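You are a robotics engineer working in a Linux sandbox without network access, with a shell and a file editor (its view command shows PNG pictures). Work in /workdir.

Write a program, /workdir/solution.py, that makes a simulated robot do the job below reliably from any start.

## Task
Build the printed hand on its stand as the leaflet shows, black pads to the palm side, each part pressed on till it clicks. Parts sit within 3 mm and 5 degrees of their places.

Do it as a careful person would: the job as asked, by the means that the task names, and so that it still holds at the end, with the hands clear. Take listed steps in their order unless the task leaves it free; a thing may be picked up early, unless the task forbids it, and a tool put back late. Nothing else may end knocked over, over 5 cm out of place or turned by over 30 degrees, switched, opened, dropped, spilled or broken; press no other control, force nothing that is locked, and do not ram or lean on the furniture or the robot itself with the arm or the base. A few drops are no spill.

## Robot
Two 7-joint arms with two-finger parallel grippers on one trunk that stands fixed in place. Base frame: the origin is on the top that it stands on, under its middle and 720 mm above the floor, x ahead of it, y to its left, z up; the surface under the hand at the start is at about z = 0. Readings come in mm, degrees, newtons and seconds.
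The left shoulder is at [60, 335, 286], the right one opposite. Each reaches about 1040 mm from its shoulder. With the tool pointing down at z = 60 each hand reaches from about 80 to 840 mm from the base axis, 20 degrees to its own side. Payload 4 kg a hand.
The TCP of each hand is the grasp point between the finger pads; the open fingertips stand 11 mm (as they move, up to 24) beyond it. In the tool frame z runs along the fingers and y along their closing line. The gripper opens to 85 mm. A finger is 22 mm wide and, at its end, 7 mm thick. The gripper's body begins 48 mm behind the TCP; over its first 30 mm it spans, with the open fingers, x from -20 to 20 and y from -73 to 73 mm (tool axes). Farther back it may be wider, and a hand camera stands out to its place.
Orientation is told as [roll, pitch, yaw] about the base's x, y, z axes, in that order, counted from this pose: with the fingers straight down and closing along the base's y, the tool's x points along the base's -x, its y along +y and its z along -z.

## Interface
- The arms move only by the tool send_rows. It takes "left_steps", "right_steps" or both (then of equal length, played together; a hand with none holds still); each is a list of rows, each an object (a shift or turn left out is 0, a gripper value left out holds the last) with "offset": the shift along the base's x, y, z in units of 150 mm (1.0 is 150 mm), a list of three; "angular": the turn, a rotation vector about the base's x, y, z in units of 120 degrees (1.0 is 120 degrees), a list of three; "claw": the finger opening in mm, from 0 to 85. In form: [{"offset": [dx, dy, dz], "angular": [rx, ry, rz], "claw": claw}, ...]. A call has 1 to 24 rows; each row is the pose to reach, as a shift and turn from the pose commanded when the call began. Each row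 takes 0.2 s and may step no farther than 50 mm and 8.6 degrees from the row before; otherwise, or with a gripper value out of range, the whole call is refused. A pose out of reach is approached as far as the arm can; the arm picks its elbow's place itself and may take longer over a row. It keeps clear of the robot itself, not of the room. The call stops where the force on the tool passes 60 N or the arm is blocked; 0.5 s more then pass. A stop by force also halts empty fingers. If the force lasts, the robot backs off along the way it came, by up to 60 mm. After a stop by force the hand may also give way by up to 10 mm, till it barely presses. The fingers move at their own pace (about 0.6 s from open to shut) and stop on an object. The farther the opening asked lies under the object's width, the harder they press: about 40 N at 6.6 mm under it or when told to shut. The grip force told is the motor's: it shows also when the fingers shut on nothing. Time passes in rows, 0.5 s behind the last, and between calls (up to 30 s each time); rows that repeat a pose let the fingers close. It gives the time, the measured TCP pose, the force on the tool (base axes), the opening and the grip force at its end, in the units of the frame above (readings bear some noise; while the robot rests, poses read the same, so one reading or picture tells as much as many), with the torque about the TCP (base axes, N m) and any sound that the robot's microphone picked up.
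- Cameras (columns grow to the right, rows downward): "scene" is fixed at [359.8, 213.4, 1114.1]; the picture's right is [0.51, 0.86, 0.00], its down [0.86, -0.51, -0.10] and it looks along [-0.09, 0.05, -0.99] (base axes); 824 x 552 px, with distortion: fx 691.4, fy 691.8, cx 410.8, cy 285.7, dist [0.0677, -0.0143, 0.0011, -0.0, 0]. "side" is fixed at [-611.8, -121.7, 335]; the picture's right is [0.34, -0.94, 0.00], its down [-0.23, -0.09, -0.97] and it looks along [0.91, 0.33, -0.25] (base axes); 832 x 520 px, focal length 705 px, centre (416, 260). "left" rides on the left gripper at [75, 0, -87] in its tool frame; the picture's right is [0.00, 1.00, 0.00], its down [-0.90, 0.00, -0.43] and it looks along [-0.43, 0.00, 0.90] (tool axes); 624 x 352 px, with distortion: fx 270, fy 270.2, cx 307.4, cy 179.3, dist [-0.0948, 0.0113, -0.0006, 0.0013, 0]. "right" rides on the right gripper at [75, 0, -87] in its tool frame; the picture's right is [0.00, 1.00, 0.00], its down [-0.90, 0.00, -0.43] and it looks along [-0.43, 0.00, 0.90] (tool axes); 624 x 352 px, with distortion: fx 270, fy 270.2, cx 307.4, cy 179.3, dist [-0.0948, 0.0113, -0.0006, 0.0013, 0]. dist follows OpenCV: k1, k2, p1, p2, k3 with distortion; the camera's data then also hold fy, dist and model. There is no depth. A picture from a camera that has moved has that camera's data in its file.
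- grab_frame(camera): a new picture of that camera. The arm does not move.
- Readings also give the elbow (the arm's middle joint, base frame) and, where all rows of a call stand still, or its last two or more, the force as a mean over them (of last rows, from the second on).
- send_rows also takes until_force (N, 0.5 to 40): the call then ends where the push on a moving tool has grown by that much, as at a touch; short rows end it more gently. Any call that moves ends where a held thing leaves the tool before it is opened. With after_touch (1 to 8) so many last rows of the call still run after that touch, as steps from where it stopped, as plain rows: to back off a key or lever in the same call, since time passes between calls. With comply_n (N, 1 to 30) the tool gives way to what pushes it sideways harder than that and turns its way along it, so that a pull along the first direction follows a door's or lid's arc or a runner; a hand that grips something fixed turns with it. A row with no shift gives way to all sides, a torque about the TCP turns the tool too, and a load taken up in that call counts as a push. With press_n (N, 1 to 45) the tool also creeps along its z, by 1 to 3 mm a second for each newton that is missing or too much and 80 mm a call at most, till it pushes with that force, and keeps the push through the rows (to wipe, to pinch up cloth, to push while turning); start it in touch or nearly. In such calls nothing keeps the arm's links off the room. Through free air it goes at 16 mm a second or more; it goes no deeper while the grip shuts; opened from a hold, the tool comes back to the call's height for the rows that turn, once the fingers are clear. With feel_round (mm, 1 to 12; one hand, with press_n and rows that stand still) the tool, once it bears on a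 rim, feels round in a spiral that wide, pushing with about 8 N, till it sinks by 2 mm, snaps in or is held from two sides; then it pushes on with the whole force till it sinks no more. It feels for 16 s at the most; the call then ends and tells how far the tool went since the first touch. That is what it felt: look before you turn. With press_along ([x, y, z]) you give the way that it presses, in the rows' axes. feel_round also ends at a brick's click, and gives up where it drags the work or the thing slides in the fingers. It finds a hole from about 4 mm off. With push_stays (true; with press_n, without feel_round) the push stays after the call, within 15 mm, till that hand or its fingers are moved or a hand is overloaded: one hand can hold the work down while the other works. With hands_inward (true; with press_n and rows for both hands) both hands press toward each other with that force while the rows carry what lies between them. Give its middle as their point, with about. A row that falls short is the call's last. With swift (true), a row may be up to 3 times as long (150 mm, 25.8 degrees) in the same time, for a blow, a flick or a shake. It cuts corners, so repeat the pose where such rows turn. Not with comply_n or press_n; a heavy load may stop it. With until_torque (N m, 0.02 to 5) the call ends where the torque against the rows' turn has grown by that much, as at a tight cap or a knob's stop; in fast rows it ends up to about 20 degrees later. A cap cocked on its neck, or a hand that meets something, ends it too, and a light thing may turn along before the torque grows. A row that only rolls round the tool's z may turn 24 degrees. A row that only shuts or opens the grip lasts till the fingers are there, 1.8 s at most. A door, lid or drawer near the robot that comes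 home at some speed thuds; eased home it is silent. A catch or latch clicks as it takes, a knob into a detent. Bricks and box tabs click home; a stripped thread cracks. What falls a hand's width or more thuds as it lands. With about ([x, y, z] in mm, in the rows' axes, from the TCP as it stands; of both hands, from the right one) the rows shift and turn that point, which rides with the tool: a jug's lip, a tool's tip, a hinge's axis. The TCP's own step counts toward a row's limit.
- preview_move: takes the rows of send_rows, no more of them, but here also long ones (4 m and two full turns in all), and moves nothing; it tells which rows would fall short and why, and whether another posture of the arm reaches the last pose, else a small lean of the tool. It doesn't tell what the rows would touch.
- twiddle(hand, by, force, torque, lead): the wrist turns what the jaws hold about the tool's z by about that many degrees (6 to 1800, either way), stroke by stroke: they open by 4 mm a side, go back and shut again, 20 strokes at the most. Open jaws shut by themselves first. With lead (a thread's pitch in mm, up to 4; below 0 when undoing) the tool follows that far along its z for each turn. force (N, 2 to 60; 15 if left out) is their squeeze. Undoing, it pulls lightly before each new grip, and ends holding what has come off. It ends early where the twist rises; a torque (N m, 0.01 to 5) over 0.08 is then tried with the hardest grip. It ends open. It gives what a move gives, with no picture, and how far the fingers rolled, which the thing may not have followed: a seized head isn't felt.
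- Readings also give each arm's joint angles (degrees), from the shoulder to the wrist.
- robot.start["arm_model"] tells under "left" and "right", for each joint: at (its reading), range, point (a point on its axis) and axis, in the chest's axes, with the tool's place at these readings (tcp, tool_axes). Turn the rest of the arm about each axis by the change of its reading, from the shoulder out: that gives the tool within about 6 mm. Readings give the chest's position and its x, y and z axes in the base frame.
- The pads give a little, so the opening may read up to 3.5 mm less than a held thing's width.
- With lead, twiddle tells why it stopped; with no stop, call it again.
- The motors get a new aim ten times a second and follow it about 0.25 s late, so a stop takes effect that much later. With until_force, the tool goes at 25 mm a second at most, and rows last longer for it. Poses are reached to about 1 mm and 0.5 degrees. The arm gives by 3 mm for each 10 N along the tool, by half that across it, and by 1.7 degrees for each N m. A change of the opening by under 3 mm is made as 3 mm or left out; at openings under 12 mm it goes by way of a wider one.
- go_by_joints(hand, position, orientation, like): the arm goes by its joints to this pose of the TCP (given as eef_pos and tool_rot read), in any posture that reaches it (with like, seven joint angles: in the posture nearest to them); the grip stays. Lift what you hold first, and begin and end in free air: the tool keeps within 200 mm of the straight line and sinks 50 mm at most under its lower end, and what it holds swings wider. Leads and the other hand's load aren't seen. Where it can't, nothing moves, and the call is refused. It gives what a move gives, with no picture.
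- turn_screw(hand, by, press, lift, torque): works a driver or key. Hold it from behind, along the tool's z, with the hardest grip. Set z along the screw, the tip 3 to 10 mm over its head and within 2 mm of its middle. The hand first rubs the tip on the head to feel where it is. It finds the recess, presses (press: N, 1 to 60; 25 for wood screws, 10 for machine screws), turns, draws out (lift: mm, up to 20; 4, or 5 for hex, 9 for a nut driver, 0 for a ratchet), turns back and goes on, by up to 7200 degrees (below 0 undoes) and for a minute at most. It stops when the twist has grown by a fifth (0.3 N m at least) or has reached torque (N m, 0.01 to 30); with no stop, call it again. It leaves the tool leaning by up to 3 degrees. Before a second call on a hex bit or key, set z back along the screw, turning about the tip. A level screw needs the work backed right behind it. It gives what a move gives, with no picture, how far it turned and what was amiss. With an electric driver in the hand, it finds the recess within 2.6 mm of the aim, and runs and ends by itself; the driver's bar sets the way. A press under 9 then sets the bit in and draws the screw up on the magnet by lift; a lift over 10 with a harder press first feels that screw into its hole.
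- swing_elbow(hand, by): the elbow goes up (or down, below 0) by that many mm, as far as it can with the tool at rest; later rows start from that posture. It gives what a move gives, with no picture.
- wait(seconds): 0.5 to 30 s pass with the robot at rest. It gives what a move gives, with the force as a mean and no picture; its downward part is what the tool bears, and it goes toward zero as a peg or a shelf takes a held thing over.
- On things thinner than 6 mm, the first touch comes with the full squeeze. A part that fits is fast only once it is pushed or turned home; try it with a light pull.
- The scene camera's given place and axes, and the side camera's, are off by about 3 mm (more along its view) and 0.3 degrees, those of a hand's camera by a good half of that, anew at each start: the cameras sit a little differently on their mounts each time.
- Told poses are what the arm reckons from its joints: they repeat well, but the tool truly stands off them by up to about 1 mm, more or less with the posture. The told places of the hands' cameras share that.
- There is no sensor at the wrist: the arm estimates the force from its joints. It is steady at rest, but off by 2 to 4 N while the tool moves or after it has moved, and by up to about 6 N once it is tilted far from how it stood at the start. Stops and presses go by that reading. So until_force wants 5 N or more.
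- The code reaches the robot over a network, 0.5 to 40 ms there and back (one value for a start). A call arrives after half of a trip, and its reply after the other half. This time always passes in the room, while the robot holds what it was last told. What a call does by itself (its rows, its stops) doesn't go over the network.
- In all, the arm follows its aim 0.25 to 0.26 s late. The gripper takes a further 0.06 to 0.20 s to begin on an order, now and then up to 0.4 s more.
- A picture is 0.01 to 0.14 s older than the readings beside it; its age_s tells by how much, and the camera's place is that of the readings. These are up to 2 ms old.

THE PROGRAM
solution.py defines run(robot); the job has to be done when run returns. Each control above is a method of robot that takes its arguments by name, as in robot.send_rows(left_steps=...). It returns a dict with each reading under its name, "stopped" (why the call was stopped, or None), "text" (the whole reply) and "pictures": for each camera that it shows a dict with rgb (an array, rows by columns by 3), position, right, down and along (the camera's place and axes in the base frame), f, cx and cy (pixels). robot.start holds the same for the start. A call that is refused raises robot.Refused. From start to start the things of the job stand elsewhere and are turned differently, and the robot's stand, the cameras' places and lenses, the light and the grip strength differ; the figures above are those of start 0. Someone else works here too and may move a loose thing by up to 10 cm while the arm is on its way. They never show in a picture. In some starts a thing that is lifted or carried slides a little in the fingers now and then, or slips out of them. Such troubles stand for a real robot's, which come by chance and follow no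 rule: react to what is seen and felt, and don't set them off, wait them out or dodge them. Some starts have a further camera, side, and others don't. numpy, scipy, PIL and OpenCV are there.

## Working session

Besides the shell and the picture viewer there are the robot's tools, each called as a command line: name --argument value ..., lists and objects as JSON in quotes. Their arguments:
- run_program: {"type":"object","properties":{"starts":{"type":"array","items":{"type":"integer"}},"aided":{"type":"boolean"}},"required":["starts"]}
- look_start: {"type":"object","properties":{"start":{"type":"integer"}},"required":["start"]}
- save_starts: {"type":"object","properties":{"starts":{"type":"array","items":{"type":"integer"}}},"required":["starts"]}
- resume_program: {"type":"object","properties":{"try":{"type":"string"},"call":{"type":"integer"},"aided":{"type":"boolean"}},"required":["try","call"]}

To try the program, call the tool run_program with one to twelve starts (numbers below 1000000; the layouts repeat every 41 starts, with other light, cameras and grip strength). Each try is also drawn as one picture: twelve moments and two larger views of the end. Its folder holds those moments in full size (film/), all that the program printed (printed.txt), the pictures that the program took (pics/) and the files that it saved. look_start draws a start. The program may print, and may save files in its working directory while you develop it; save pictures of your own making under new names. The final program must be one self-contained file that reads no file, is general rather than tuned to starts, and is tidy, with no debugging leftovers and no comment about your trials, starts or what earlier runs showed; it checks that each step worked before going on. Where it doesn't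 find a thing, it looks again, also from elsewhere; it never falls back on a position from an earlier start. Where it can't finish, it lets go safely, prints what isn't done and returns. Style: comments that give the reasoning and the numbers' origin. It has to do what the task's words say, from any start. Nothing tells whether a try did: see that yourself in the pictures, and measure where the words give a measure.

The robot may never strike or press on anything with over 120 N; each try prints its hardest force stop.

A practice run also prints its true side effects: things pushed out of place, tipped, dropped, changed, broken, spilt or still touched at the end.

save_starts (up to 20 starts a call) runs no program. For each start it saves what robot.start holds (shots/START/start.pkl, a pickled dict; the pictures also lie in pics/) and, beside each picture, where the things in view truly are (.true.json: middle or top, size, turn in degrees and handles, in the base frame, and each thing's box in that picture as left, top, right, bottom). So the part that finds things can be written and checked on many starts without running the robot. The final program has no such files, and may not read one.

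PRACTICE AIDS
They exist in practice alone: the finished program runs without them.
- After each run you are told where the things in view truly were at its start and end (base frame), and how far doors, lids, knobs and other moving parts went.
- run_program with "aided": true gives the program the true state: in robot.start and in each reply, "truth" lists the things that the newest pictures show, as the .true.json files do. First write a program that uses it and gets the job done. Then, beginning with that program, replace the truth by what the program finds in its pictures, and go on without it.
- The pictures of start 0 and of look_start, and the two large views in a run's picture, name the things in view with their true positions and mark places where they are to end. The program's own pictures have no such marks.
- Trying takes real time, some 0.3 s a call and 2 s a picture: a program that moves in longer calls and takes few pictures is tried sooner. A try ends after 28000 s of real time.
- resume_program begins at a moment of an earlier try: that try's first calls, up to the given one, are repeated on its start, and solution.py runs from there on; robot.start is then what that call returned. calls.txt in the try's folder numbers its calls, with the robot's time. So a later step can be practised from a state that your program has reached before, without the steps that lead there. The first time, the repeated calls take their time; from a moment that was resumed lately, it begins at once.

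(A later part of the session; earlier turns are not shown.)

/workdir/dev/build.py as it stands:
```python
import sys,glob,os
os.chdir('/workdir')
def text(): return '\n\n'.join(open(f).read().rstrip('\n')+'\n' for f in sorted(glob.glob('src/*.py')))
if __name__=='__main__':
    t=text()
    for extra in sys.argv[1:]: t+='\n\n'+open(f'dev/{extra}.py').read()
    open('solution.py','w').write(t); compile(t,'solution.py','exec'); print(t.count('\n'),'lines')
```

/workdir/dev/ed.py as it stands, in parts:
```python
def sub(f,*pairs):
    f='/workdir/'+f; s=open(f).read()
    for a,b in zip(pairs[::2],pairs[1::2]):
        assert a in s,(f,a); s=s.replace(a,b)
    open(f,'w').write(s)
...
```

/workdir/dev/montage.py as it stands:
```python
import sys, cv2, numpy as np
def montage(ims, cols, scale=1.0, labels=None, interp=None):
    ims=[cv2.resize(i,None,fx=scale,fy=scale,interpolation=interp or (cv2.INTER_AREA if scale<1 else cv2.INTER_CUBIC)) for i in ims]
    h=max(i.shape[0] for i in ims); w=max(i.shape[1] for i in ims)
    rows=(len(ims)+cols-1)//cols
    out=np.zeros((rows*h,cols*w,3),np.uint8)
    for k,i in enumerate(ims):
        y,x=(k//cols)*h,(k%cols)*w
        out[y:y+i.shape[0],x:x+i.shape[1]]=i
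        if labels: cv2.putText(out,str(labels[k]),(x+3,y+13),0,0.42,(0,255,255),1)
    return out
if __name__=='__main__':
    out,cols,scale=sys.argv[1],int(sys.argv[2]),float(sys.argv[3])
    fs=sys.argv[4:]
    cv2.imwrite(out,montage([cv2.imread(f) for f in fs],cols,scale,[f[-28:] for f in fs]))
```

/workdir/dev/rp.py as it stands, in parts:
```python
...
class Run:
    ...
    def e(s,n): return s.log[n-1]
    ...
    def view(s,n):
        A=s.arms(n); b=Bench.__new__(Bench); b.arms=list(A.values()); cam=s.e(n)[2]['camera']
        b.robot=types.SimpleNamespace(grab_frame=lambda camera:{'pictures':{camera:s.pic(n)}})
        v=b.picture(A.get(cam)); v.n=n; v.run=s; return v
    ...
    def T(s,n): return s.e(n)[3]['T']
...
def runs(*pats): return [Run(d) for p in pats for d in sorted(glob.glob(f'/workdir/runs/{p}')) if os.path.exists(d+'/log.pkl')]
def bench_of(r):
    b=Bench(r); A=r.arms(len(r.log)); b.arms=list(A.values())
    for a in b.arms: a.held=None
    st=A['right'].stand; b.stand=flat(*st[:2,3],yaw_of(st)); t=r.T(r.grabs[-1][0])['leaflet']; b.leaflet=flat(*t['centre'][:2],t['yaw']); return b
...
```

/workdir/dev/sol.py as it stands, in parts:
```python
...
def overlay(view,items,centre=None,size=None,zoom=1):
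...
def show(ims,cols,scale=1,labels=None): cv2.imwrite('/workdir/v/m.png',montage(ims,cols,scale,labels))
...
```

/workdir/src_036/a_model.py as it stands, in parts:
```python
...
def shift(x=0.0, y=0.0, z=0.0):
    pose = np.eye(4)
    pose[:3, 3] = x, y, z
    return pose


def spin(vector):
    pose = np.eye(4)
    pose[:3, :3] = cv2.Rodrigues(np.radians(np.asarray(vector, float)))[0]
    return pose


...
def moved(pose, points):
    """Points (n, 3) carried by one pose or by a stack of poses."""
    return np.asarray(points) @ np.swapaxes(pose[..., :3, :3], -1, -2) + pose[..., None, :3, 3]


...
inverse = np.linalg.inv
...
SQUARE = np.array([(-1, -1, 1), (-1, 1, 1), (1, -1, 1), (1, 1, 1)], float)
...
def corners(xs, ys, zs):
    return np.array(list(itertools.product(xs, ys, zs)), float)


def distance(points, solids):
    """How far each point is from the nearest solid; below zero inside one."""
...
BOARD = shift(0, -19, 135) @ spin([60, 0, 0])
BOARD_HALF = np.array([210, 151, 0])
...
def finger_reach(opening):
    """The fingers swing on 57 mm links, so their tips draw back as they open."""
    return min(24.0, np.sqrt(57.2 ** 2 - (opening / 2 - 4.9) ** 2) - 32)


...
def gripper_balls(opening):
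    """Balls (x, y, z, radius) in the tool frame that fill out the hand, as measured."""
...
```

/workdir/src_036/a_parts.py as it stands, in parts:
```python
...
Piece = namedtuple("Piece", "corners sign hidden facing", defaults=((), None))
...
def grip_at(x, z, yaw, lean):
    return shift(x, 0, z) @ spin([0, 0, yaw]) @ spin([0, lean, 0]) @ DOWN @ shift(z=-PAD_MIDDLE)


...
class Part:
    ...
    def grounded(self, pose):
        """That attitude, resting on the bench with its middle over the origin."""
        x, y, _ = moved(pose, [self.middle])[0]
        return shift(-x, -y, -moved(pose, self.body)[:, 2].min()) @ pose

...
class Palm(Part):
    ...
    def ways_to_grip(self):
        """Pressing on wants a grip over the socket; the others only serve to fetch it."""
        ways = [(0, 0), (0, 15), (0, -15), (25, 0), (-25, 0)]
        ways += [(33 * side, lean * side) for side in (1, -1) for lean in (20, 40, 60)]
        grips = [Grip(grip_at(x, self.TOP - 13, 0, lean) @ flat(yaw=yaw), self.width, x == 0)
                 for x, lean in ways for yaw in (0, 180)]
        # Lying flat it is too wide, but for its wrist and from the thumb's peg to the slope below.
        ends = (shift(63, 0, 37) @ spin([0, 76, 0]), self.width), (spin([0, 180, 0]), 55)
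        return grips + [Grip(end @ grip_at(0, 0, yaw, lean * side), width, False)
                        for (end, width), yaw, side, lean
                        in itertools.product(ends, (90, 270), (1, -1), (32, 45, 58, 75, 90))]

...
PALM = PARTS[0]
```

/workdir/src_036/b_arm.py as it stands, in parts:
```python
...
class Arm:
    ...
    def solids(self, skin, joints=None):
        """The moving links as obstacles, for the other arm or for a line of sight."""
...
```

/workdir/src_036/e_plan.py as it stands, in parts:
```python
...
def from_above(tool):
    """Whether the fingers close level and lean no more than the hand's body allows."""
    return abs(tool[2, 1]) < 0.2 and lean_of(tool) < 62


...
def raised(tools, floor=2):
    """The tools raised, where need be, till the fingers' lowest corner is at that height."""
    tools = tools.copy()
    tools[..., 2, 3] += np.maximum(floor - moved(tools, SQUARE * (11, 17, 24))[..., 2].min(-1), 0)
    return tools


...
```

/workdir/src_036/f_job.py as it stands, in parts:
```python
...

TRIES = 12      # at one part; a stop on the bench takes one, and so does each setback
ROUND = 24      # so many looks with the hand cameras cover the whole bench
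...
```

View /workdir/v/m.png

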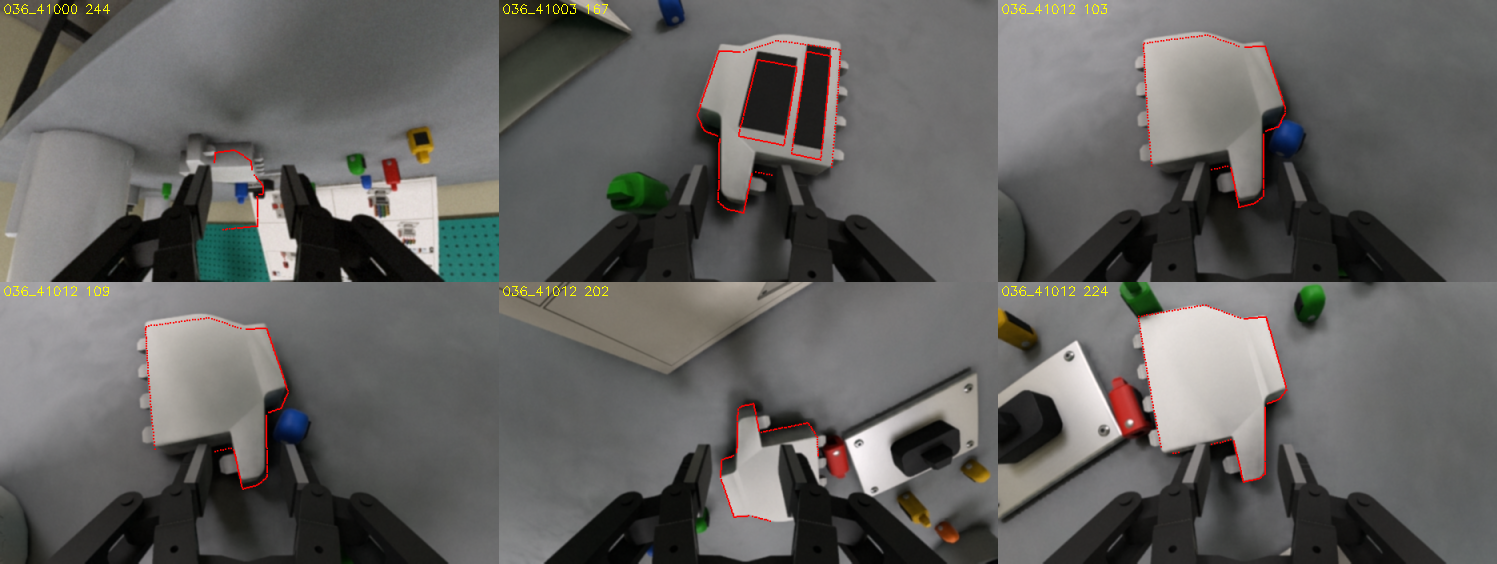

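```bash
cd /workdir/dev && export OMP_NUM_THREADS=1 OPENBLAS_NUM_THREADS=1 && cat > t_p8.py <<'E'
from sol import *
P=PALM.grounded(spin([90,0,0]))
for c in((63,37),(68,38.3),(70,38.7),(71,39),(72,39.2)):
    o=[]
    for lean in(32,45,58,75,90):
        for side in(1,-1):
            t=P@shift(c[0],0,c[1])@spin([0,76,0])@grip_at(0,0,90,lean*side)
            if from_above(t):
                t=raised(t); B=gripper_balls(42); pts=np.vstack([corners((-11,11),(-28,-21,21,28),[finger_reach(42)]),corners((-11,11),(-34,34),[finger_reach(42)-12])])
                peg=moved(inverse(t)@P,[(60.2,0,50)])[0]
                o.append(f'{lean}: {distance(moved(t,pts),PALM.solids(P,0)[:1]).min():.1f} peg{peg.round().astype(int)}')
    print(c,o)
E
python t_p8.py
```

```text
(63, 37) ['32: -4.3 peg[ 4 13 15]', '45: -5.1 peg[ 4 13 16]', '58: -4.9 peg[ 3 13 17]', '75: -3.6 peg[ 1 13 16]', '90: -2.9 peg[ 0 13 14]']
(68, 38.3) ['32: 0.4 peg[ 1 13 19]', '45: -0.1 peg[ 0 13 20]', '58: 0.1 peg[-2 13 19]', '75: 1.4 peg[-4 13 17]', '90: 2.1 peg[-5 13 14]']
(70, 38.7) ['32: 2.4 peg[ 0 13 21]', '45: 1.9 peg[-1 13 21]', '58: 2.1 peg[-3 13 21]', '75: 3.4 peg[-6 13 18]', '90: 4.1 peg[-7 13 14]']
(71, 39) ['32: 3.4 peg[ 0 13 22]', '45: 2.9 peg[-2 13 22]', '58: 3.1 peg[-4 13 21]', '75: 4.4 peg[-7 13 18]', '90: 5.1 peg[-8 13 14]']
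(72, 39.2) ['32: 4.4 peg[-1 13 23]', '45: 3.9 peg[-3 13 23]', '58: 4.1 peg[-5 13 22]', '75: 5.4 peg[-8 13 18]', '90: 6.1 peg[-9 13 14]']
```

```bash
cd /workdir/dev && export OMP_NUM_THREADS=1 OPENBLAS_NUM_THREADS=1 && python - <<'E'
from ed import *
sub('src/a_parts.py',"""        # Lying flat it is too wide, but for its wrist and from the thumb's peg to the slope below.
        ends = (shift(63, 0, 37) @""","""        # Lying flat it is too wide, but for its wrist and from the thumb's peg to the slope below.
        # There the fingers keep 7 mm outside the peg, or a corner of theirs would meet the slab.
        ends = (shift(70, 0, 39) @""")
sub('src/f_job.py',"TRIES = 12      #","TRIES = 20      #")
E
time python pfall.py $(seq 1 24) 41000 41003 41005 41008 41014 41020 41022 41026 41033 41039 | cut -c1-110; grep -n -E "SETBACK|DROPPED" ../runs/036_start41036/out.txt | cut -c1-150 | head; cat fake.py
```

```text
ok 1 [422. 421.] up[ 0. -1.  0.] cpu6  l80> l40> l
ok 2 [325. 132.] up[0. 1. 0.] cpu11  l90> l80> l40> l
ok 3 [ 299. -145.] up[ 0. -1.  0.] cpu9  l80> l40> l
ok 4 [377. -68.] up[0.9 0.  0.4] cpu4  l40> l
ok 5 [401.  73.] up[0. 1. 0.] cpu9  l80> l40> l
ok 6 [230. 344.] up[0. 1. 0.] cpu11  r90(111)> l80> l40> l
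ok 7 [235.  -6.] up[0.9 0.  0.4] cpu5  l40> l
ok 8 [160. 708.] up[ 0. -1.  0.] cpu8  l90> l80> l40> r
ok 9 [312.  92.] up[0.9 0.  0.4] cpu3  l40> l
ok 10 [263. 402.] up[0. 1. 0.] cpu8  l83> l40> l15
ok 11 [399. 597.] up[0.9 0.  0.4] cpu3  l40> l
ok 12 [326. 403.] up[0. 1. 0.] cpu7  l80> r40> l
ok 13 [ 126. -182.] up[0.9 0.  0.4] cpu6  l78> l40> l
ok 14 [480. 279.] up[ 0. -1.  0.] cpu5  l83> l40> l
ok 15 [ 353. -157.] up[0.9 0.  0.4] cpu4  l40> l
ok 16 [ 87. 102.] up[0. 1. 0.] cpu9  r90s(193)> l80> l40> r
ok 17 [335. 501.] up[ 0. -1.  0.] cpu8  l90> r80> l40> l
ok 18 [159. 566.] up[0. 1. 0.] cpu6  l80> l40> l
ok 19 [216. 351.] up[ 0. -1.  0.] cpu13  l> l135s(235)> l80> r40> l
ok 20 [473. 122.] up[0. 1. 0.] cpu8  r83> l40> l
ok 21 [349.  -6.] up[0.9 0.  0.4] cpu4  l40> l
ok 22 [187.  85.] up[0. 1. 0.] cpu9  r90> l80> r40> r
ok 23 [444. 501.] up[0. 1. 0.] cpu7  l80> l40> l
ok 24 [192. 197.] up[ 0. -1.  0.] cpu18  r90> l80> r40> l
ok 41000 [455. 270.] up[ 0. -1.  0.] cpu6  r83> l40> l
ok 41003 [ 273. -112.] up[-0.1  1.   0.1] cpu7  l83> l40> l
ok 41005 [534.  97.] up[-0. -1. -0.] cpu12  r90> l80> l40> l
ok 41008 [294. 692.] up[-0.  1.  0.] cpu13  l83> l40> l15
ok 41014 [334. 272.] up[0.9 0.  0.4] cpu3  l40> l
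ok 41020 [442.  70.] up[ 0. -1.  0.] cpu7  l80(170)> l40> l
ok 41022 [180. 171.] up[-0.  1. -0.] cpu13  r90> l80> r40> r
ok 41026 [220. 375.] up[-0.  1.  0.] cpu12  l> r105s(188)> l80> r40> l
ok 41033 [ 314. -155.] up[ 0.1 -1.   0. ] cpu9  l90s(137)> l80> l40> l
ok 41039 [355.  -0.] up[-0.  1. -0.] cpu9  l90s(132)> r80> r40> r
34:[78 237] DROPPED [370.9 245.8 152.3] {'name': 'white palm', 'centre': [337.0, 362.0, 13.0], 'size': [122.0, 26.0, 94.0], 'yaw': 153.0, 'tilt': 90, 
35:[78 237] SETBACK dropped
125:[165 436] DROPPED [356.6 290.2 144.2] {'name': 'white palm', 'centre': [440.0, 208.0, 13.0], 'size': [122.0, 26.0, 94.0], 'yaw': -127.0, 'tilt': 9
126:[165 436] SETBACK dropped
146:[178 481] SETBACK the fingers met something on their way to the palm
346:[516 1144] SETBACK the blue fingertip can't be gripped where it is
351:[524 1156] SETBACK the blue fingertip can't be gripped where it is
355:[530 1165] SETBACK the blue fingertip can't be gripped where it is
359:[535 1172] SETBACK the blue fingertip can't be gripped where it is
364:[543 1187] SETBACK the blue fingertip can't be gripped where it is
"""kinematic fake robot + fake perception, to try the planner on all layouts"""
import sol
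from sol import *
STANDS=json.load(open('/workdir/dev/stands.json'))
class Fake:
    class Refused(Exception): pass
    def __init__(s,n):
        s.start=start(n); s.a={h:Arm(s,h) for h in('left','right')}; s.clock=0; s.joints=0
    def reply(s):
        r={'stopped':None}
        for h,a in s.a.items():
            r[h+'_eef_pos']=a.pose[:3,3].copy(); r[h+'_tool_rot']=Rotation.from_matrix((a.pose@DOWN)[:3,:3]).as_euler('xyz',degrees=True); r[h+'_joint angles']=a.joints; r[h+'_grip_width']=a.opening
        return r
    def send_rows(s,left_steps=None,right_steps=None,**kw):
        a=s.a['left' if left_steps else 'right']; p0=a.pose
        for r in left_steps or right_steps:
            p=spin(np.array(r['angular'])*120)@p0; p[:3,3]=p0[:3,3]+np.array(r['offset'])*150
            assert length((p-a.pose)[:3,3])<50 and length(spin_of(p@inverse(a.pose)))<8.6,(length((p-a.pose)[:3,3]),length(spin_of(p@inverse(a.pose))))
            a.pose=p; a.joints=a.follow(a.joints[None],p[None])[0][0]; s.clock+=.2
            if 'claw' in r: a.opening=r['claw'] or s.width
        s.clock+=.5
        r=s.reply()
        if 'press_n' in kw: r['heard']='snap'
        return r
    def go_by_joints(s,hand,like,position,orientation):
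        a=s.a[hand]; s.clock+=.8+np.abs(a.joints-like).max()/20; a.joints=np.array(like); s.joints+=1
        a.pose=shift(*position); a.pose[:3,:3]=Rotation.from_euler('xyz',orientation,degrees=True).as_matrix()@DOWN[:3,:3]; return s.reply()
class FJob(Job):
    def get_bearings(s):
        b=s.bench; x,y,a=STANDS[str(s.n%41)]; b.stand=flat(x,y,round(a/45)*45); T=truth(s.n); b.leaflet=flat(*T['leaflet']['centre'][:2],T['leaflet']['yaw'])
        for n,p in BYNAME.items():
            if n in T:
                t=Thing(p.colour,tpose(T[n]),p); t.sure=True; b.things.append(t)
        for arm in b.arms:
            arm.stand=b.stand; arm.move(arm.line(shift(z=max(0,350-arm.aim[2,3]))@arm.aim),WIDE); s.plan.choose_rest(arm)
        for arm in sorted(b.arms,key=lambda arm:-arm.aim[1,3]*np.sign(arm.base[1])): s.rest(arm)
    def survey(s,part):
        for t in s.bench.things: t.sure=True
        s.bench.robot.width=part.width
        return s.bench.find(part)
    def add(s,part):
        if not s.survey(part): s.bench.built.append(part); s.log.append('?'); return
        Job.add(s,part)
    def recover(s): raise RuntimeError
    def recheck(s,*a): pass
    def measure_hold(s,*a): return 0
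    def sits(s,*a): return True
    def travel(s,*a,**k):
        r=Job.travel(s,*a,**k)
        if not r: s.log[-1]+='!'
        return r
    def lift(s,t,w):
        s.bench.robot.width=w.grip.width
        s.log.append(w.arm.side[0]+('%d'%round(lean_of(w.grip.tool)) if lean_of(w.grip.tool)>1 else '')+('s' if w.grip.width>t.part.width+1 else '')+('' if w.cost<106 else '(%d)'%w.cost)); return Job.lift(s,t,w)
    def set_down(s,*a): s.log[-1]+='>'; Job.set_down(s,*a)
def go(n):
    r=Fake(n); j=FJob(r); j.n=n; j.log=['']; j.bench.look=lambda *a:None; t=time.time()
    sol.print=lambda *a:j.log.append(str(a[0])) if str(a[0]) not in j.log else None
    try: j.work()
    except (Setback,RuntimeError,AssertionError) as e: j.log.append(repr(e))
    return f'{n} built {len(j.bench.built)} t={r.clock:.0f} J{r.joints} cpu={time.time()-t:.0f} '+' '.join(x for x in j.log if len(x)>1)[:170]
if __name__=='__main__':
    from multiprocessing import Pool
    for l in Pool(2).imap(go,[int(a) for a in sys.argv[1:]] or range(41)): print(l,flush=True)
_touch=Arm.touch
Arm.touch=lambda a,goal,force,step=5:_touch(a,shift(z=12)@goal if (force,step)==(6,5) else goal,force,step)
real	2m23.888s
user	4m26.756s
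sys	0m0.479s
```

```bash
cd /workdir/dev && export OMP_NUM_THREADS=1 OPENBLAS_NUM_THREADS=1 && cat > t_p9.py <<'E'
from rp import *
r=runs('036*41036')[0]; b=bench_of(r)
g=[e[0] for e in r.grabs if 505<e[0]<=535]
t=r.T(g[-1])['blue fingertip']; print(t, r.T(5)['blue fingertip']['centre'], moved(inverse(b.leaflet),[t['centre']]))
ims=[overlay(r.view(n),[([Piece(moved(BOARD, SQUARE * BOARD_HALF), 1)],b.leaflet,(0,0,255))]) for n in g[-9:]]
show([cv2.resize(i,(624,352)) for i in ims],3,.8,[str(n) for n in g[-9:]])
E
python t_p9.py
```

```text
{'name': 'blue fingertip', 'centre': [452.0, 129.0, 13.0], 'size': [19.0, 19.0, 26.0], 'yaw': -39.0, 'tilt': 0, 'foot_top_z': [0.0, 26.0]} [401.0, 191.0, 13.0] [[ -72.3  -106.16   13.  ]]
```

View /workdir/v/m.png

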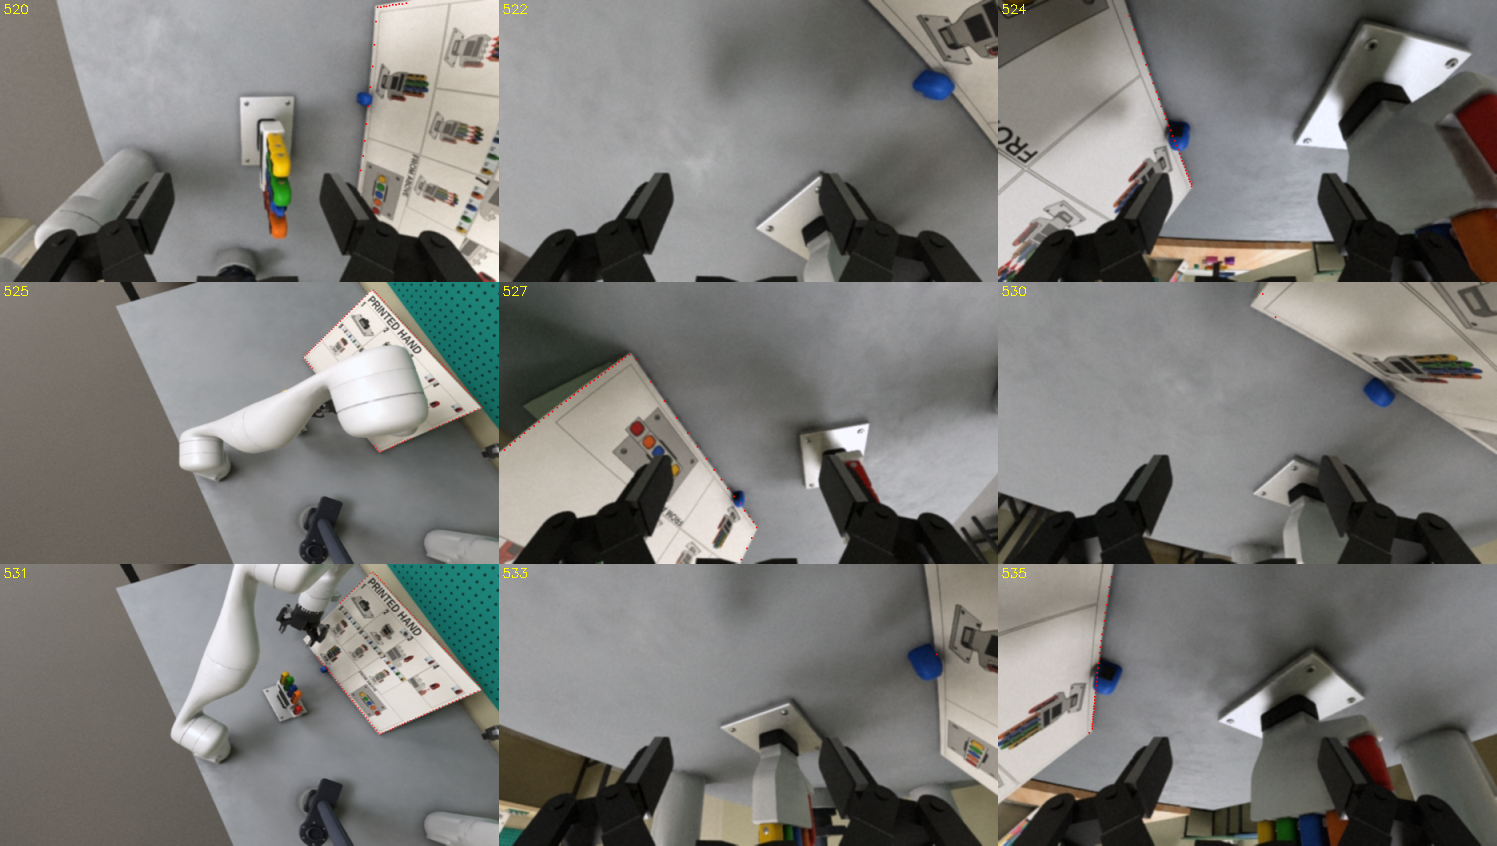

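```bash
cd /workdir && python dev/build.py hook pdrop
```

```text
2125 lines
```

run_program --starts '[45103,45112,45136,45105,45108,45114,45120,45133]' --aided true

```text
start 45103: the program ran to its end; ended at 2739 s after 1065 calls; force stops 0; side effects: none; picture: runs/037_start45103/film.png
truly, at the start (base frame, mm): white palm middle [192.0, 69.0, 47.0], turned 20.0 degrees; long yellow link middle [174.0, -212.0, 21.0], turned 4.0 degrees; long green link middle [494.0, -30.0, 25.0], turned -34.0 degrees; long blue link middle [243.0, -706.0, 26.0], turned -170.0 degrees; long orange link middle [112.0, -553.0, 24.0], turned 85.0 degrees; red thumb link middle [229.0, -123.0, 22.0], turned -63.0 degrees; short yellow link middle [85.0, -124.0, 16.0], turned 149.0 degrees; short green link middle [325.0, -374.0, 18.0], turned -43.0 degrees; short blue link middle [249.0, -365.0, 19.0], turned 65.0 degrees; short orange link middle [366.0, -428.0, 18.0], turned 180.0 degrees; red thumb tip middle [353.0, -292.0, 15.0], turned 158.0 degrees; yellow fingertip middle [287.0, -416.0, 12.0], turned -124.0 degrees; green fingertip middle [397.0, -38.0, 13.0], turned 2.0 degrees; blue fingertip middle [388.0, -153.0, 13.0], turned -109.0 degrees; orange fingertip middle [413.0, 171.0, 13.0], turned 106.0 degrees; leaflet middle [524.0, -372.0, 133.0], turned -90.0 degrees
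truly, at the end (base frame, mm): white palm middle [267.0, -264.0, 73.0], turned -90.0 degrees; long yellow link middle [267.0, -215.0, 131.0], turned -91.0 degrees; long green link middle [267.0, -238.0, 135.0], turned -90.0 degrees; long blue link middle [267.0, -262.0, 136.0], turned -91.0 degrees; long orange link middle [267.0, -285.0, 134.0], turned -91.0 degrees; red thumb link middle [267.0, -314.0, 88.0], turned -90.0 degrees; short yellow link middle [267.0, -215.0, 157.0], turned -90.0 degrees; short green link middle [267.0, -238.0, 167.0], turned -90.0 degrees; short blue link middle [267.0, -262.0, 171.0], turned -90.0 degrees; short orange link middle [267.0, -285.0, 166.0], turned -91.0 degrees; red thumb tip middle [267.0, -314.0, 115.0], turned -91.0 degrees; yellow fingertip middle [267.0, -215.0, 174.0], turned -90.0 degrees; green fingertip middle [267.0, -238.0, 188.0], turned -92.0 degrees; blue fingertip middle [267.0, -262.0, 193.0], turned -90.0 degrees; orange fingertip middle [267.0, -285.0, 186.0], turned -91.0 degrees
Setback: dropped.
Setback: dropped.
Setback: the palm isn't where it was.
Setback: the palm isn't where it was.
Setback: the thumb link isn't where it was.
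The hand is built.
built 15 clock 2739.1 real 3574 cpu 800

start 45112: the program ran to its end; ended at 1383 s after 360 calls; force stops 0; side effects: none; picture: runs/037_start45112/film.png
truly, at the start (base frame, mm): white palm middle [323.0, 492.0, 47.0], turned -22.0 degrees; long yellow link middle [186.0, 71.0, 21.0], turned -176.0 degrees; long green link middle [241.0, 176.0, 25.0], turned 4.0 degrees; long blue link middle [281.0, -197.0, 26.0], turned 71.0 degrees; long orange link middle [222.0, -366.0, 24.0], turned 29.0 degrees; red thumb link middle [335.0, 151.0, 22.0], turned 144.0 degrees; short yellow link middle [184.0, -90.0, 16.0], turned -134.0 degrees; short green link middle [287.0, -137.0, 18.0], turned -142.0 degrees; short blue link middle [327.0, -215.0, 19.0], turned -127.0 degrees; short orange link middle [165.0, -229.0, 18.0], turned 173.0 degrees; red thumb tip middle [395.0, -306.0, 15.0], turned -32.0 degrees; yellow fingertip middle [188.0, -10.0, 12.0], turned -149.0 degrees; green fingertip middle [298.0, 282.0, 13.0], turned -20.0 degrees; blue fingertip middle [290.0, 358.0, 13.0], turned 53.0 degrees; orange fingertip middle [89.0, 28.0, 13.0], turned -142.0 degrees; leaflet middle [536.0, 5.0, 133.0], turned -89.0 degrees
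truly, at the end (base frame, mm): white palm middle [116.0, 78.0, 13.0], turned -135.0 degrees; long yellow link middle [189.0, 72.0, 21.0], turned -178.0 degrees; long green link middle [241.0, 176.0, 25.0], turned 4.0 degrees; long blue link middle [281.0, -197.0, 26.0], turned 71.0 degrees; long orange link middle [222.0, -366.0, 24.0], turned 29.0 degrees; red thumb link middle [335.0, 151.0, 22.0], turned 144.0 degrees; short yellow link middle [184.0, -90.0, 16.0], turned -134.0 degrees; short green link middle [287.0, -137.0, 18.0], turned -142.0 degrees; short blue link middle [327.0, -215.0, 19.0], turned -127.0 degrees; short orange link middle [165.0, -229.0, 18.0], turned 173.0 degrees; red thumb tip middle [395.0, -306.0, 15.0], turned -32.0 degrees; yellow fingertip middle [188.0, -10.0, 12.0], turned -149.0 degrees; green fingertip middle [298.0, 282.0, 13.0], turned -20.0 degrees; blue fingertip middle [288.0, 353.0, 13.0], turned 58.0 degrees; orange fingertip middle [98.0, 9.0, 13.0], turned 153.0 degrees
Setback: dropped.
Setback: the palm isn't where it was.
Setback: the fingers didn't close squarely on the palm.
Setback: dropped.
Stopped: the palm isn't to be found.
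Not pressed on: palm, thumb link, thumb tip, long yellow link, long orange link, long green link, long blue link, short yellow link, short orange link, short green link, short blue link, yellow fingertip, orange fingertip, green fingertip, blue fingertip.
built 0 clock 1382.8 real 2042 cpu 660

start 45136: the program ran to its end; ended at 1025 s after 486 calls; force stops 0; side effects: none; picture: runs/037_start45136/film.png
truly, at the start (base frame, mm): white palm middle [478.0, 433.0, 47.0], turned -101.0 degrees; long yellow link middle [106.0, -95.0, 21.0], turned -128.0 degrees; long green link middle [171.0, 218.0, 25.0], turned 33.0 degrees; long blue link middle [186.0, -15.0, 26.0], turned 126.0 degrees; long orange link middle [180.0, 139.0, 24.0], turned 39.0 degrees; red thumb link middle [532.0, 349.0, 22.0], turned 5.0 degrees; short yellow link middle [319.0, 98.0, 16.0], turned 167.0 degrees; short green link middle [255.0, 329.0, 18.0], turned 96.0 degrees; short blue link middle [337.0, 365.0, 19.0], turned 153.0 degrees; short orange link middle [112.0, -32.0, 18.0], turned -51.0 degrees; red thumb tip middle [-8.0, 182.0, 15.0], turned 178.0 degrees; yellow fingertip middle [252.0, 6.0, 12.0], turned -120.0 degrees; green fingertip middle [246.0, 63.0, 13.0], turned 55.0 degrees; blue fingertip middle [401.0, 191.0, 13.0], turned -96.0 degrees; orange fingertip middle [225.0, 272.0, 13.0], turned 85.0 degrees; leaflet middle [489.0, 6.0, 133.0], turned -129.0 degrees
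truly, at the end (base frame, mm): white palm middle [285.0, 190.0, 73.0], turned -135.0 degrees; long yellow link middle [320.0, 225.0, 131.0], turned -135.0 degrees; long green link middle [303.0, 208.0, 135.0], turned -135.0 degrees; long blue link middle [287.0, 192.0, 136.0], turned -135.0 degrees; long orange link middle [270.0, 175.0, 134.0], turned -135.0 degrees; red thumb link middle [250.0, 155.0, 88.0], turned -135.0 degrees; short yellow link middle [320.0, 225.0, 157.0], turned -135.0 degrees; short green link middle [303.0, 208.0, 167.0], turned -135.0 degrees; short blue link middle [287.0, 192.0, 171.0], turned -134.0 degrees; short orange link middle [270.0, 175.0, 166.0], turned -135.0 degrees; red thumb tip middle [250.0, 155.0, 115.0], turned -134.0 degrees; yellow fingertip middle [320.0, 225.0, 174.0], turned -134.0 degrees; green fingertip middle [303.0, 208.0, 188.0], turned -135.0 degrees; blue fingertip middle [287.0, 192.0, 193.0], turned -134.0 degrees; orange fingertip middle [270.0, 175.0, 186.0], turned -134.0 degrees; leaflet middle [489.0, 6.0, 133.0], turned -129.0 degrees
Setback: dropped.
Setback: dropped.
The hand is built.
built 15 clock 1025.0 real 1317 cpu 175

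start 45105: the program ran to its end; ended at 1354 s after 352 calls; force stops 0; side effects: none; picture: runs/037_start45105/film.png
truly, at the start (base frame, mm): white palm middle [505.0, 181.0, 47.0], turned -114.0 degrees; long yellow link middle [198.0, -267.0, 21.0], turned -15.0 degrees; long green link middle [381.0, -211.0, 25.0], turned 48.0 degrees; long blue link middle [293.0, -408.0, 26.0], turned -62.0 degrees; long orange link middle [372.0, -332.0, 24.0], turned 3.0 degrees; red thumb link middle [235.0, 35.0, 22.0], turned 10.0 degrees; short yellow link middle [122.0, 85.0, 16.0], turned 129.0 degrees; short green link middle [241.0, -473.0, 18.0], turned 119.0 degrees; short blue link middle [265.0, -259.0, 19.0], turned -84.0 degrees; short orange link middle [390.0, -458.0, 18.0], turned -52.0 degrees; red thumb tip middle [216.0, -398.0, 15.0], turned 120.0 degrees; yellow fingertip middle [187.0, -504.0, 12.0], turned -99.0 degrees; green fingertip middle [387.0, -124.0, 13.0], turned 152.0 degrees; blue fingertip middle [194.0, 217.0, 13.0], turned -62.0 degrees; orange fingertip middle [202.0, -350.0, 13.0], turned -93.0 degrees; leaflet middle [540.0, -268.0, 133.0], turned -90.0 degrees
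truly, at the end (base frame, mm): white palm middle [523.0, 7.0, 13.0], turned -15.0 degrees; long yellow link middle [198.0, -267.0, 21.0], turned -15.0 degrees; long green link middle [381.0, -211.0, 25.0], turned 48.0 degrees; long blue link middle [293.0, -408.0, 26.0], turned -62.0 degrees; long orange link middle [372.0, -332.0, 24.0], turned 3.0 degrees; red thumb link middle [235.0, 35.0, 22.0], turned 10.0 degrees; short yellow link middle [122.0, 85.0, 16.0], turned 129.0 degrees; short green link middle [241.0, -473.0, 18.0], turned 119.0 degrees; short blue link middle [265.0, -259.0, 19.0], turned -84.0 degrees; short orange link middle [390.0, -458.0, 18.0], turned -52.0 degrees; red thumb tip middle [216.0, -398.0, 15.0], turned 120.0 degrees; yellow fingertip middle [187.0, -504.0, 12.0], turned -99.0 degrees; green fingertip middle [387.0, -124.0, 13.0], turned 152.0 degrees; blue fingertip middle [194.0, 217.0, 13.0], turned -62.0 degrees; orange fingertip middle [202.0, -350.0, 13.0], turned -93.0 degrees
Setback: dropped.
Setback: the palm can't be gripped where it is.
Setback: the palm can't be gripped where it is.
Setback: the palm can't be gripped where it is.
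Setback: the palm can't be gripped where it is.
Setback: the palm can't be gripped where it is.
Setback: the palm can't be gripped where it is.
Setback: the palm can't be gripped where it is.
Setback: the palm can't be gripped where it is.
Setback: the palm can't be gripped where it is.
Setback: the palm can't be gripped where it is.
Setback: the palm can't be gripped where it is.
Setback: the palm can't be gripped where it is.
Setback: the palm can't be gripped where it is.
Setback: the palm can't be gripped where it is.
Setback: the palm can't be gripped where it is.
Setback: the palm can't be gripped where it is.
Setback: the palm can't be gripped where it is.
Setback: the palm can't be gripped where it is.
Setback: the palm can't be gripped where it is.
Stopped: the palm isn't on after 20 tries.
Not pressed on: palm, thumb link, thumb tip, long yellow link, long orange link, long green link, long blue link, short yellow link, short orange link, short green link, short blue link, yellow fingertip, orange fingertip, green fingertip, blue fingertip.
built 0 clock 1353.7 real 2087 cpu 692

start 45108: the program ran to its end; ended at 1594 s after 694 calls; force stops 0; side effects: none; picture: runs/037_start45108/film.png
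truly, at the start (base frame, mm): white palm middle [198.0, 704.0, 47.0], turned 118.0 degrees; long yellow link middle [293.0, 362.0, 21.0], turned 126.0 degrees; long green link middle [316.0, 581.0, 25.0], turned 73.0 degrees; long blue link middle [174.0, -126.0, 26.0], turned 62.0 degrees; long orange link middle [394.0, -147.0, 24.0], turned -33.0 degrees; red thumb link middle [344.0, 366.0, 22.0], turned 85.0 degrees; short yellow link middle [214.0, 432.0, 16.0], turned 56.0 degrees; short green link middle [231.0, -233.0, 18.0], turned -52.0 degrees; short blue link middle [251.0, -162.0, 19.0], turned 62.0 degrees; short orange link middle [349.0, 236.0, 18.0], turned 140.0 degrees; red thumb tip middle [316.0, 53.0, 15.0], turned 79.0 degrees; yellow fingertip middle [345.0, 162.0, 12.0], turned 27.0 degrees; green fingertip middle [231.0, 363.0, 13.0], turned -73.0 degrees; blue fingertip middle [334.0, 283.0, 13.0], turned -167.0 degrees; orange fingertip middle [137.0, 411.0, 13.0], turned -52.0 degrees; leaflet middle [499.0, 219.0, 133.0], turned -85.0 degrees
truly, at the end (base frame, mm): white palm middle [217.0, 236.0, 73.0], turned -90.0 degrees; long yellow link middle [217.0, 285.0, 131.0], turned -90.0 degrees; long green link middle [217.0, 262.0, 135.0], turned -90.0 degrees; long blue link middle [217.0, 238.0, 136.0], turned -90.0 degrees; long orange link middle [217.0, 215.0, 134.0], turned -90.0 degrees; red thumb link middle [217.0, 186.0, 88.0], turned -90.0 degrees; short yellow link middle [217.0, 285.0, 157.0], turned -90.0 degrees; short green link middle [217.0, 262.0, 167.0], turned -90.0 degrees; short blue link middle [217.0, 238.0, 171.0], turned -90.0 degrees; short orange link middle [217.0, 215.0, 166.0], turned -91.0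 degrees; red thumb tip middle [217.0, 186.0, 115.0], turned -90.0 degrees; yellow fingertip middle [217.0, 285.0, 174.0], turned -90.0 degrees; green fingertip middle [217.0, 262.0, 188.0], turned -90.0 degrees; blue fingertip middle [217.0, 238.0, 193.0], turned -90.0 degrees; orange fingertip middle [217.0, 215.0, 186.0], turned -90.0 degrees
Setback: dropped.
Setback: stopped (left hand): the held thing left the tool; the commanded pose is now the measured one.
Setback: stopped in row 4 (left hand): the held thing left the tool; the commanded pose is now the measured one.
Setback: dropped.
The hand is built.
built 15 clock 1594.5 real 2068 cpu 347

start 45114: the program ran to its end; ended at 1298 s after 584 calls; force stops 0; side effects: none; picture: runs/037_start45114/film.png
truly, at the start (base frame, mm): white palm middle [240.0, 455.0, 47.0], turned -13.0 degrees; long yellow link middle [99.0, -77.0, 21.0], turned 29.0 degrees; long green link middle [637.0, 276.0, 25.0], turned -51.0 degrees; long blue link middle [415.0, 181.0, 26.0], turned 103.0 degrees; long orange link middle [231.0, 45.0, 24.0], turned 15.0 degrees; red thumb link middle [422.0, 452.0, 22.0], turned -18.0 degrees; short yellow link middle [543.0, 258.0, 16.0], turned 155.0 degrees; short green link middle [124.0, 126.0, 18.0], turned 30.0 degrees; short blue link middle [-16.0, 76.0, 19.0], turned -40.0 degrees; short orange link middle [49.0, -231.0, 18.0], turned -177.0 degrees; red thumb tip middle [74.0, 203.0, 15.0], turned 14.0 degrees; yellow fingertip middle [252.0, 298.0, 12.0], turned -92.0 degrees; green fingertip middle [147.0, 171.0, 13.0], turned 84.0 degrees; blue fingertip middle [498.0, 306.0, 13.0], turned -117.0 degrees; orange fingertip middle [368.0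, 91.0, 13.0], turned 36.0 degrees; leaflet middle [481.0, -4.0, 133.0], turned -138.0 degrees
truly, at the end (base frame, mm): white palm middle [285.0, 190.0, 73.0], turned -135.0 degrees; long yellow link middle [320.0, 225.0, 131.0], turned -135.0 degrees; long green link middle [303.0, 208.0, 135.0], turned -135.0 degrees; long blue link middle [287.0, 192.0, 136.0], turned -135.0 degrees; long orange link middle [270.0, 175.0, 134.0], turned -135.0 degrees; red thumb link middle [250.0, 155.0, 88.0], turned -135.0 degrees; short yellow link middle [320.0, 225.0, 157.0], turned -135.0 degrees; short green link middle [303.0, 208.0, 167.0], turned -136.0 degrees; short blue link middle [287.0, 192.0, 171.0], turned -136.0 degrees; short orange link middle [270.0, 175.0, 166.0], turned -135.0 degrees; red thumb tip middle [250.0, 155.0, 115.0], turned -135.0 degrees; yellow fingertip middle [320.0, 225.0, 174.0], turned -135.0 degrees; green fingertip middle [303.0, 208.0, 188.0], turned -135.0 degrees; blue fingertip middle [287.0, 192.0, 193.0], turned -135.0 degrees; orange fingertip middle [270.0, 175.0, 186.0], turned -135.0 degrees; leaflet middle [481.0, -4.0, 133.0], turned -138.0 degrees
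Setback: dropped.
Setback: dropped.
The hand is built.
built 15 clock 1297.9 real 1667 cpu 235

start 45120: the program ran to its end; ended at 589 s after 218 calls; force stops 0; side effects: none; picture: runs/037_start45120/film.png
truly, at the start (base frame, mm): white palm middle [481.0, 150.0, 47.0], turned -110.0 degrees; long yellow link middle [239.0, -435.0, 21.0], turned 72.0 degrees; long green link middle [95.0, -7.0, 25.0], turned -160.0 degrees; long blue link middle [292.0, -291.0, 26.0], turned 99.0 degrees; long orange link middle [338.0, -401.0, 24.0], turned 30.0 degrees; red thumb link middle [300.0, 182.0, 22.0], turned 162.0 degrees; short yellow link middle [160.0, -122.0, 16.0], turned -64.0 degrees; short green link middle [203.0, -361.0, 18.0], turned -57.0 degrees; short blue link middle [424.0, -576.0, 19.0], turned 63.0 degrees; short orange link middle [182.0, -224.0, 18.0], turned 64.0 degrees; red thumb tip middle [167.0, -534.0, 15.0], turned -127.0 degrees; yellow fingertip middle [340.0, -242.0, 12.0], turned -49.0 degrees; green fingertip middle [392.0, -311.0, 13.0], turned -70.0 degrees; blue fingertip middle [270.0, 88.0, 13.0], turned 171.0 degrees; orange fingertip middle [394.0, -193.0, 13.0], turned 118.0 degrees; leaflet middle [543.0, -241.0, 133.0], turned -89.0 degrees
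truly, at the end (base frame, mm): white palm middle [526.0, -7.0, 15.0], turned -157.0 degrees; long yellow link middle [239.0, -435.0, 21.0], turned 72.0 degrees; long green link middle [95.0, -7.0, 25.0], turned -160.0 degrees; long blue link middle [292.0, -291.0, 26.0], turned 99.0 degrees; long orange link middle [338.0, -401.0, 24.0], turned 30.0 degrees; red thumb link middle [300.0, 182.0, 22.0], turned 162.0 degrees; short yellow link middle [160.0, -122.0, 16.0], turned -64.0 degrees; short green link middle [203.0, -361.0, 18.0], turned -57.0 degrees; short blue link middle [424.0, -576.0, 19.0], turned 63.0 degrees; short orange link middle [182.0, -224.0, 18.0], turned 64.0 degrees; red thumb tip middle [167.0, -534.0, 15.0], turned -127.0 degrees; yellow fingertip middle [340.0, -242.0, 12.0], turned -49.0 degrees; green fingertip middle [392.0, -311.0, 13.0], turned -70.0 degrees; blue fingertip middle [270.0, 88.0, 13.0], turned 171.0 degrees; orange fingertip middle [394.0, -193.0, 13.0], turned 118.0 degrees
Setback: dropped.
Stopped: the palm isn't to be found.
Not pressed on: palm, thumb link, thumb tip, long yellow link, long orange link, long green link, long blue link, short yellow link, short orange link, short green link, short blue link, yellow fingertip, orange fingertip, green fingertip, blue fingertip.
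built 0 clock 589.3 real 863 cpu 163

start 45133: the program ran to its end; ended at 1612 s after 711 calls; force stops 0; side effects: none; picture: runs/037_start45133/film.png
truly, at the start (base frame, mm): white palm middle [197.0, -21.0, 47.0], turned -125.0 degrees; long yellow link middle [425.0, -579.0, 21.0], turned 129.0 degrees; long green link middle [210.0, -95.0, 25.0], turned 67.0 degrees; long blue link middle [376.0, -343.0, 26.0], turned -7.0 degrees; long orange link middle [589.0, -472.0, 24.0], turned 21.0 degrees; red thumb link middle [250.0, -389.0, 22.0], turned -26.0 degrees; short yellow link middle [211.0, -361.0, 16.0], turned 119.0 degrees; short green link middle [467.0, -298.0, 18.0], turned -95.0 degrees; short blue link middle [277.0, -533.0, 19.0], turned -164.0 degrees; short orange link middle [513.0, -546.0, 18.0], turned 111.0 degrees; red thumb tip middle [406.0, -247.0, 15.0], turned 115.0 degrees; yellow fingertip middle [361.0, -429.0, 12.0], turned -64.0 degrees; green fingertip middle [114.0, -192.0, 13.0], turned -74.0 degrees; blue fingertip middle [75.0, 13.0, 13.0], turned 139.0 degrees; orange fingertip middle [62.0, -84.0, 13.0], turned -15.0 degrees; leaflet middle [528.0, -156.0, 133.0], turned -49.0 degrees
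truly, at the end (base frame, mm): white palm middle [305.0, -281.0, 73.0], turned -45.0 degrees; long yellow link middle [270.0, -246.0, 131.0], turned -45.0 degrees; long green link middle [287.0, -262.0, 135.0], turned -45.0 degrees; long blue link middle [303.0, -279.0, 136.0], turned -45.0 degrees; long orange link middle [320.0, -296.0, 134.0], turned -45.0 degrees; red thumb link middle [340.0, -316.0, 88.0], turned -45.0 degrees; short yellow link middle [270.0, -246.0, 157.0], turned -45.0 degrees; short green link middle [287.0, -262.0, 167.0], turned -44.0 degrees; short blue link middle [303.0, -279.0, 171.0], turned -45.0 degrees; short orange link middle [320.0, -296.0, 166.0], turned -45.0 degrees; red thumb tip middle [340.0, -316.0, 115.0], turned -45.0 degrees; yellow fingertip middle [270.0, -246.0, 174.0], turned -45.0 degrees; green fingertip middle [287.0, -262.0, 188.0], turned -44.0 degrees; blue fingertip middle [303.0, -279.0, 193.0], turned -45.0 degrees; orange fingertip middle [320.0, -296.0, 186.0], turned -45.0 degrees
Setback: dropped.
Setback: the palm isn't where it was.
Setback: the palm isn't where it was.
Setback: the palm isn't where it was.
Setback: stopped in row 4 (left hand): the held thing left the tool; the commanded pose is now the measured one.
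Setback: dropped.
Setback: stopped (right hand): the held thing left the tool; the commanded pose is now the measured one.
The hand is built.
built 15 clock 1611.6 real 2222 cpu 393
```

```bash
cd /workdir && cp dev/solution_034.py solution.py && cp -r src src_037; grep -v -E "\] +(recheck|measure_hold|touch|press|search|inspect) |\]     " runs/037_start45103/out.txt | cut -c1-130 | sed -n 3,75p
```

```text
[71 205] survey palm  sure 15+0
[78 220] lift True palm right lean0/0 wid26 open42.0 cost6 w25.9
[83 224] DROPPED [269.3 -70.2 152.3] {'name': 'white palm', 'centre': [288.0, 55.0, 13.0], 'size': [122.0, 26.0, 94.0], 'yaw': 36.
[83 224] SETBACK dropped
[109 321] survey palm  sure 15+0
[117 349] lift True palm left lean80/46 wid26 open42.0 cost46 w25.9
[125 367] set_down w2?304,83 sure 14+0
[130 376] survey palm  sure 15+0
[138 394] lift True palm left lean40/26 wid26 open42.0 cost26 w25.9
[146 410] set_down w2?288,13 y?106,-116 sure 14+0
[151 420] survey palm y?106,-116 sure 15+0
[159 436] lift True palm left lean0/0 wid26 open42.0 cost9 w25.9
[164 441] DROPPED [302.5 -93.4 147. ] {'name': 'white palm', 'centre': [167.0, -189.0, 25.0], 'size': [122.0, 26.0, 94.0], 'yaw': 
[164 441] SETBACK dropped
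[251 779] survey palm y5?54,-263 sure 14+0
[254 794] SETBACK the palm isn't where it was
[465 1605] survey palm y5?53,-263 y?675,388 sure 14+0
[468 1614] SETBACK the palm isn't where it was
[469 1614] survey palm y5?53,-263 y?675,388 sure 14+0
[476 1624] lift True palm left lean90/3 wid55 open72.0 cost152 w57.0
[484 1634] set_down y5?53,-263 y?675,388 w2?298,-15 sure 13+0
[492 1646] survey palm y5?53,-263 y?675,388 sure 14+0
[500 1664] lift True palm left lean83/32 wid26 open42.0 cost32 w25.5
[508 1679] set_down y5?53,-263 y?675,388 w2?183,-131 sure 13+0
[514 1694] survey palm y5?53,-263 y?675,388 sure 14+0
[523 1716] lift True palm left lean40/27 wid26 open42.0 cost27 w25.9
[531 1730] set_down y5?53,-263 y?675,388 w2?219,-18 sure 13+0
[538 1746] survey palm y5?52,-265 y?675,388 sure 14+0
[545 1760] lift True palm left lean0/0 wid26 open42.0 cost4 w25.9
[551 1770]   reply send_rows {'heard': 'snap'}
[553 1773] press_on palm err[1.6 0.4 0. ] yaw-0 tilt0/0
[554 1773] survey thumb link y5?52,-265 y?675,388 sure 13+1
[561 1789] lift True thumb link left lean90/0 wid19 open36.0 cost12 w18.9
[569 1799] set_down y5?52,-265 y?675,388 r3?162,-74 sure 12+1
[574 1810] survey thumb link y5?52,-265 y?675,388 sure 13+1
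[582 1832] lift True thumb link left lean45/45 wid19 open36.0 cost45 w18.5
[590 1851] set_down y5?52,-265 y?675,388 r3?218,-55 sure 12+1
[600 1868] survey thumb link y5?52,-265 y?675,388 sure 13+1
[603 1873] SETBACK the thumb link isn't where it was
[608 1879] survey thumb link y5?52,-265 y?675,388 sure 13+1
[616 1894] lift True thumb link left lean0/0 wid19 open36.0 cost11 w18.9
[625 1913] press_on thumb link err[1.  0.2 0. ] yaw-0 tilt0/0
[626 1913] survey thumb tip y5?52,-265 y?675,388 sure 12+2
[634 1925] lift True thumb tip left lean0/0 wid19 open36.0 cost31 w18.9
[640 1940]   reply send_rows {'heard': 'snap'}
[642 1942] press_on thumb tip err[ 1.   0.2 -0.5] yaw1 tilt0/0
[674 2035] survey long yellow link  sure 12+3
[686 2067] lift True long yellow link left lean45/45 wid19 open36.0 cost91 w18.9
[694 2080] set_down y5?147,-195 sure 11+3
[700 2089] survey long yellow link  sure 12+3
[707 2106] lift True long yellow link left lean0/0 wid19 open36.0 cost31 w18.5
[713 2116]   reply send_rows {'heard': 'snap'}
[715 2119] press_on long yellow link err[ 1.   0.6 -0.5] yaw1 tilt0/0
[716 2119] survey long orange link  sure 11+4
[725 2141] lift True long orange link right lean15/15 wid19 open36.0 cost15 w18.5
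[733 2152] set_down o5?143,-580 sure 10+4
[737 2157] survey long orange link  sure 11+4
[744 2167] lift True long orange link right lean0/0 wid19 open36.0 cost7 w18.5
[750 2180]   reply send_rows {'heard': 'snap'}
[752 2183] press_on long orange link err[ 1.4 -0.3  0. ] yaw0 tilt0/0
[753 2183] survey long green link  sure 10+5
[760 2193] lift True long green link right lean0/0 wid19 open36.0 cost4 w18.5
[767 2204]   reply send_rows {'heard': 'snap'}
[769 2207] press_on long green link err[ 1.4  0.1 -0.5] yaw-1 tilt0/0
[770 2207] survey long blue link  sure 9+6
[777 2219] lift True long blue link right lean0/0 wid19 open36.0 cost1 w17.8
[784 2230] press_on long blue link err[ 0.9 -0.1  0. ] yaw0 tilt0/0
[785 2230] survey short yellow link  sure 8+7
[795 2250] lift True short yellow link left lean0/0 wid19 open36.0 cost23 w18.9
[802 2265]   reply send_rows {'heard': 'snap'}
[804 2268] press_on short yellow link err[ 1.   0.6 -0.5] yaw-0 tilt0/0
[805 2268] survey short orange link  sure 7+8
[814 2286] lift True short orange link right lean0/0 wid19 open36.0 cost16 w18.9
```

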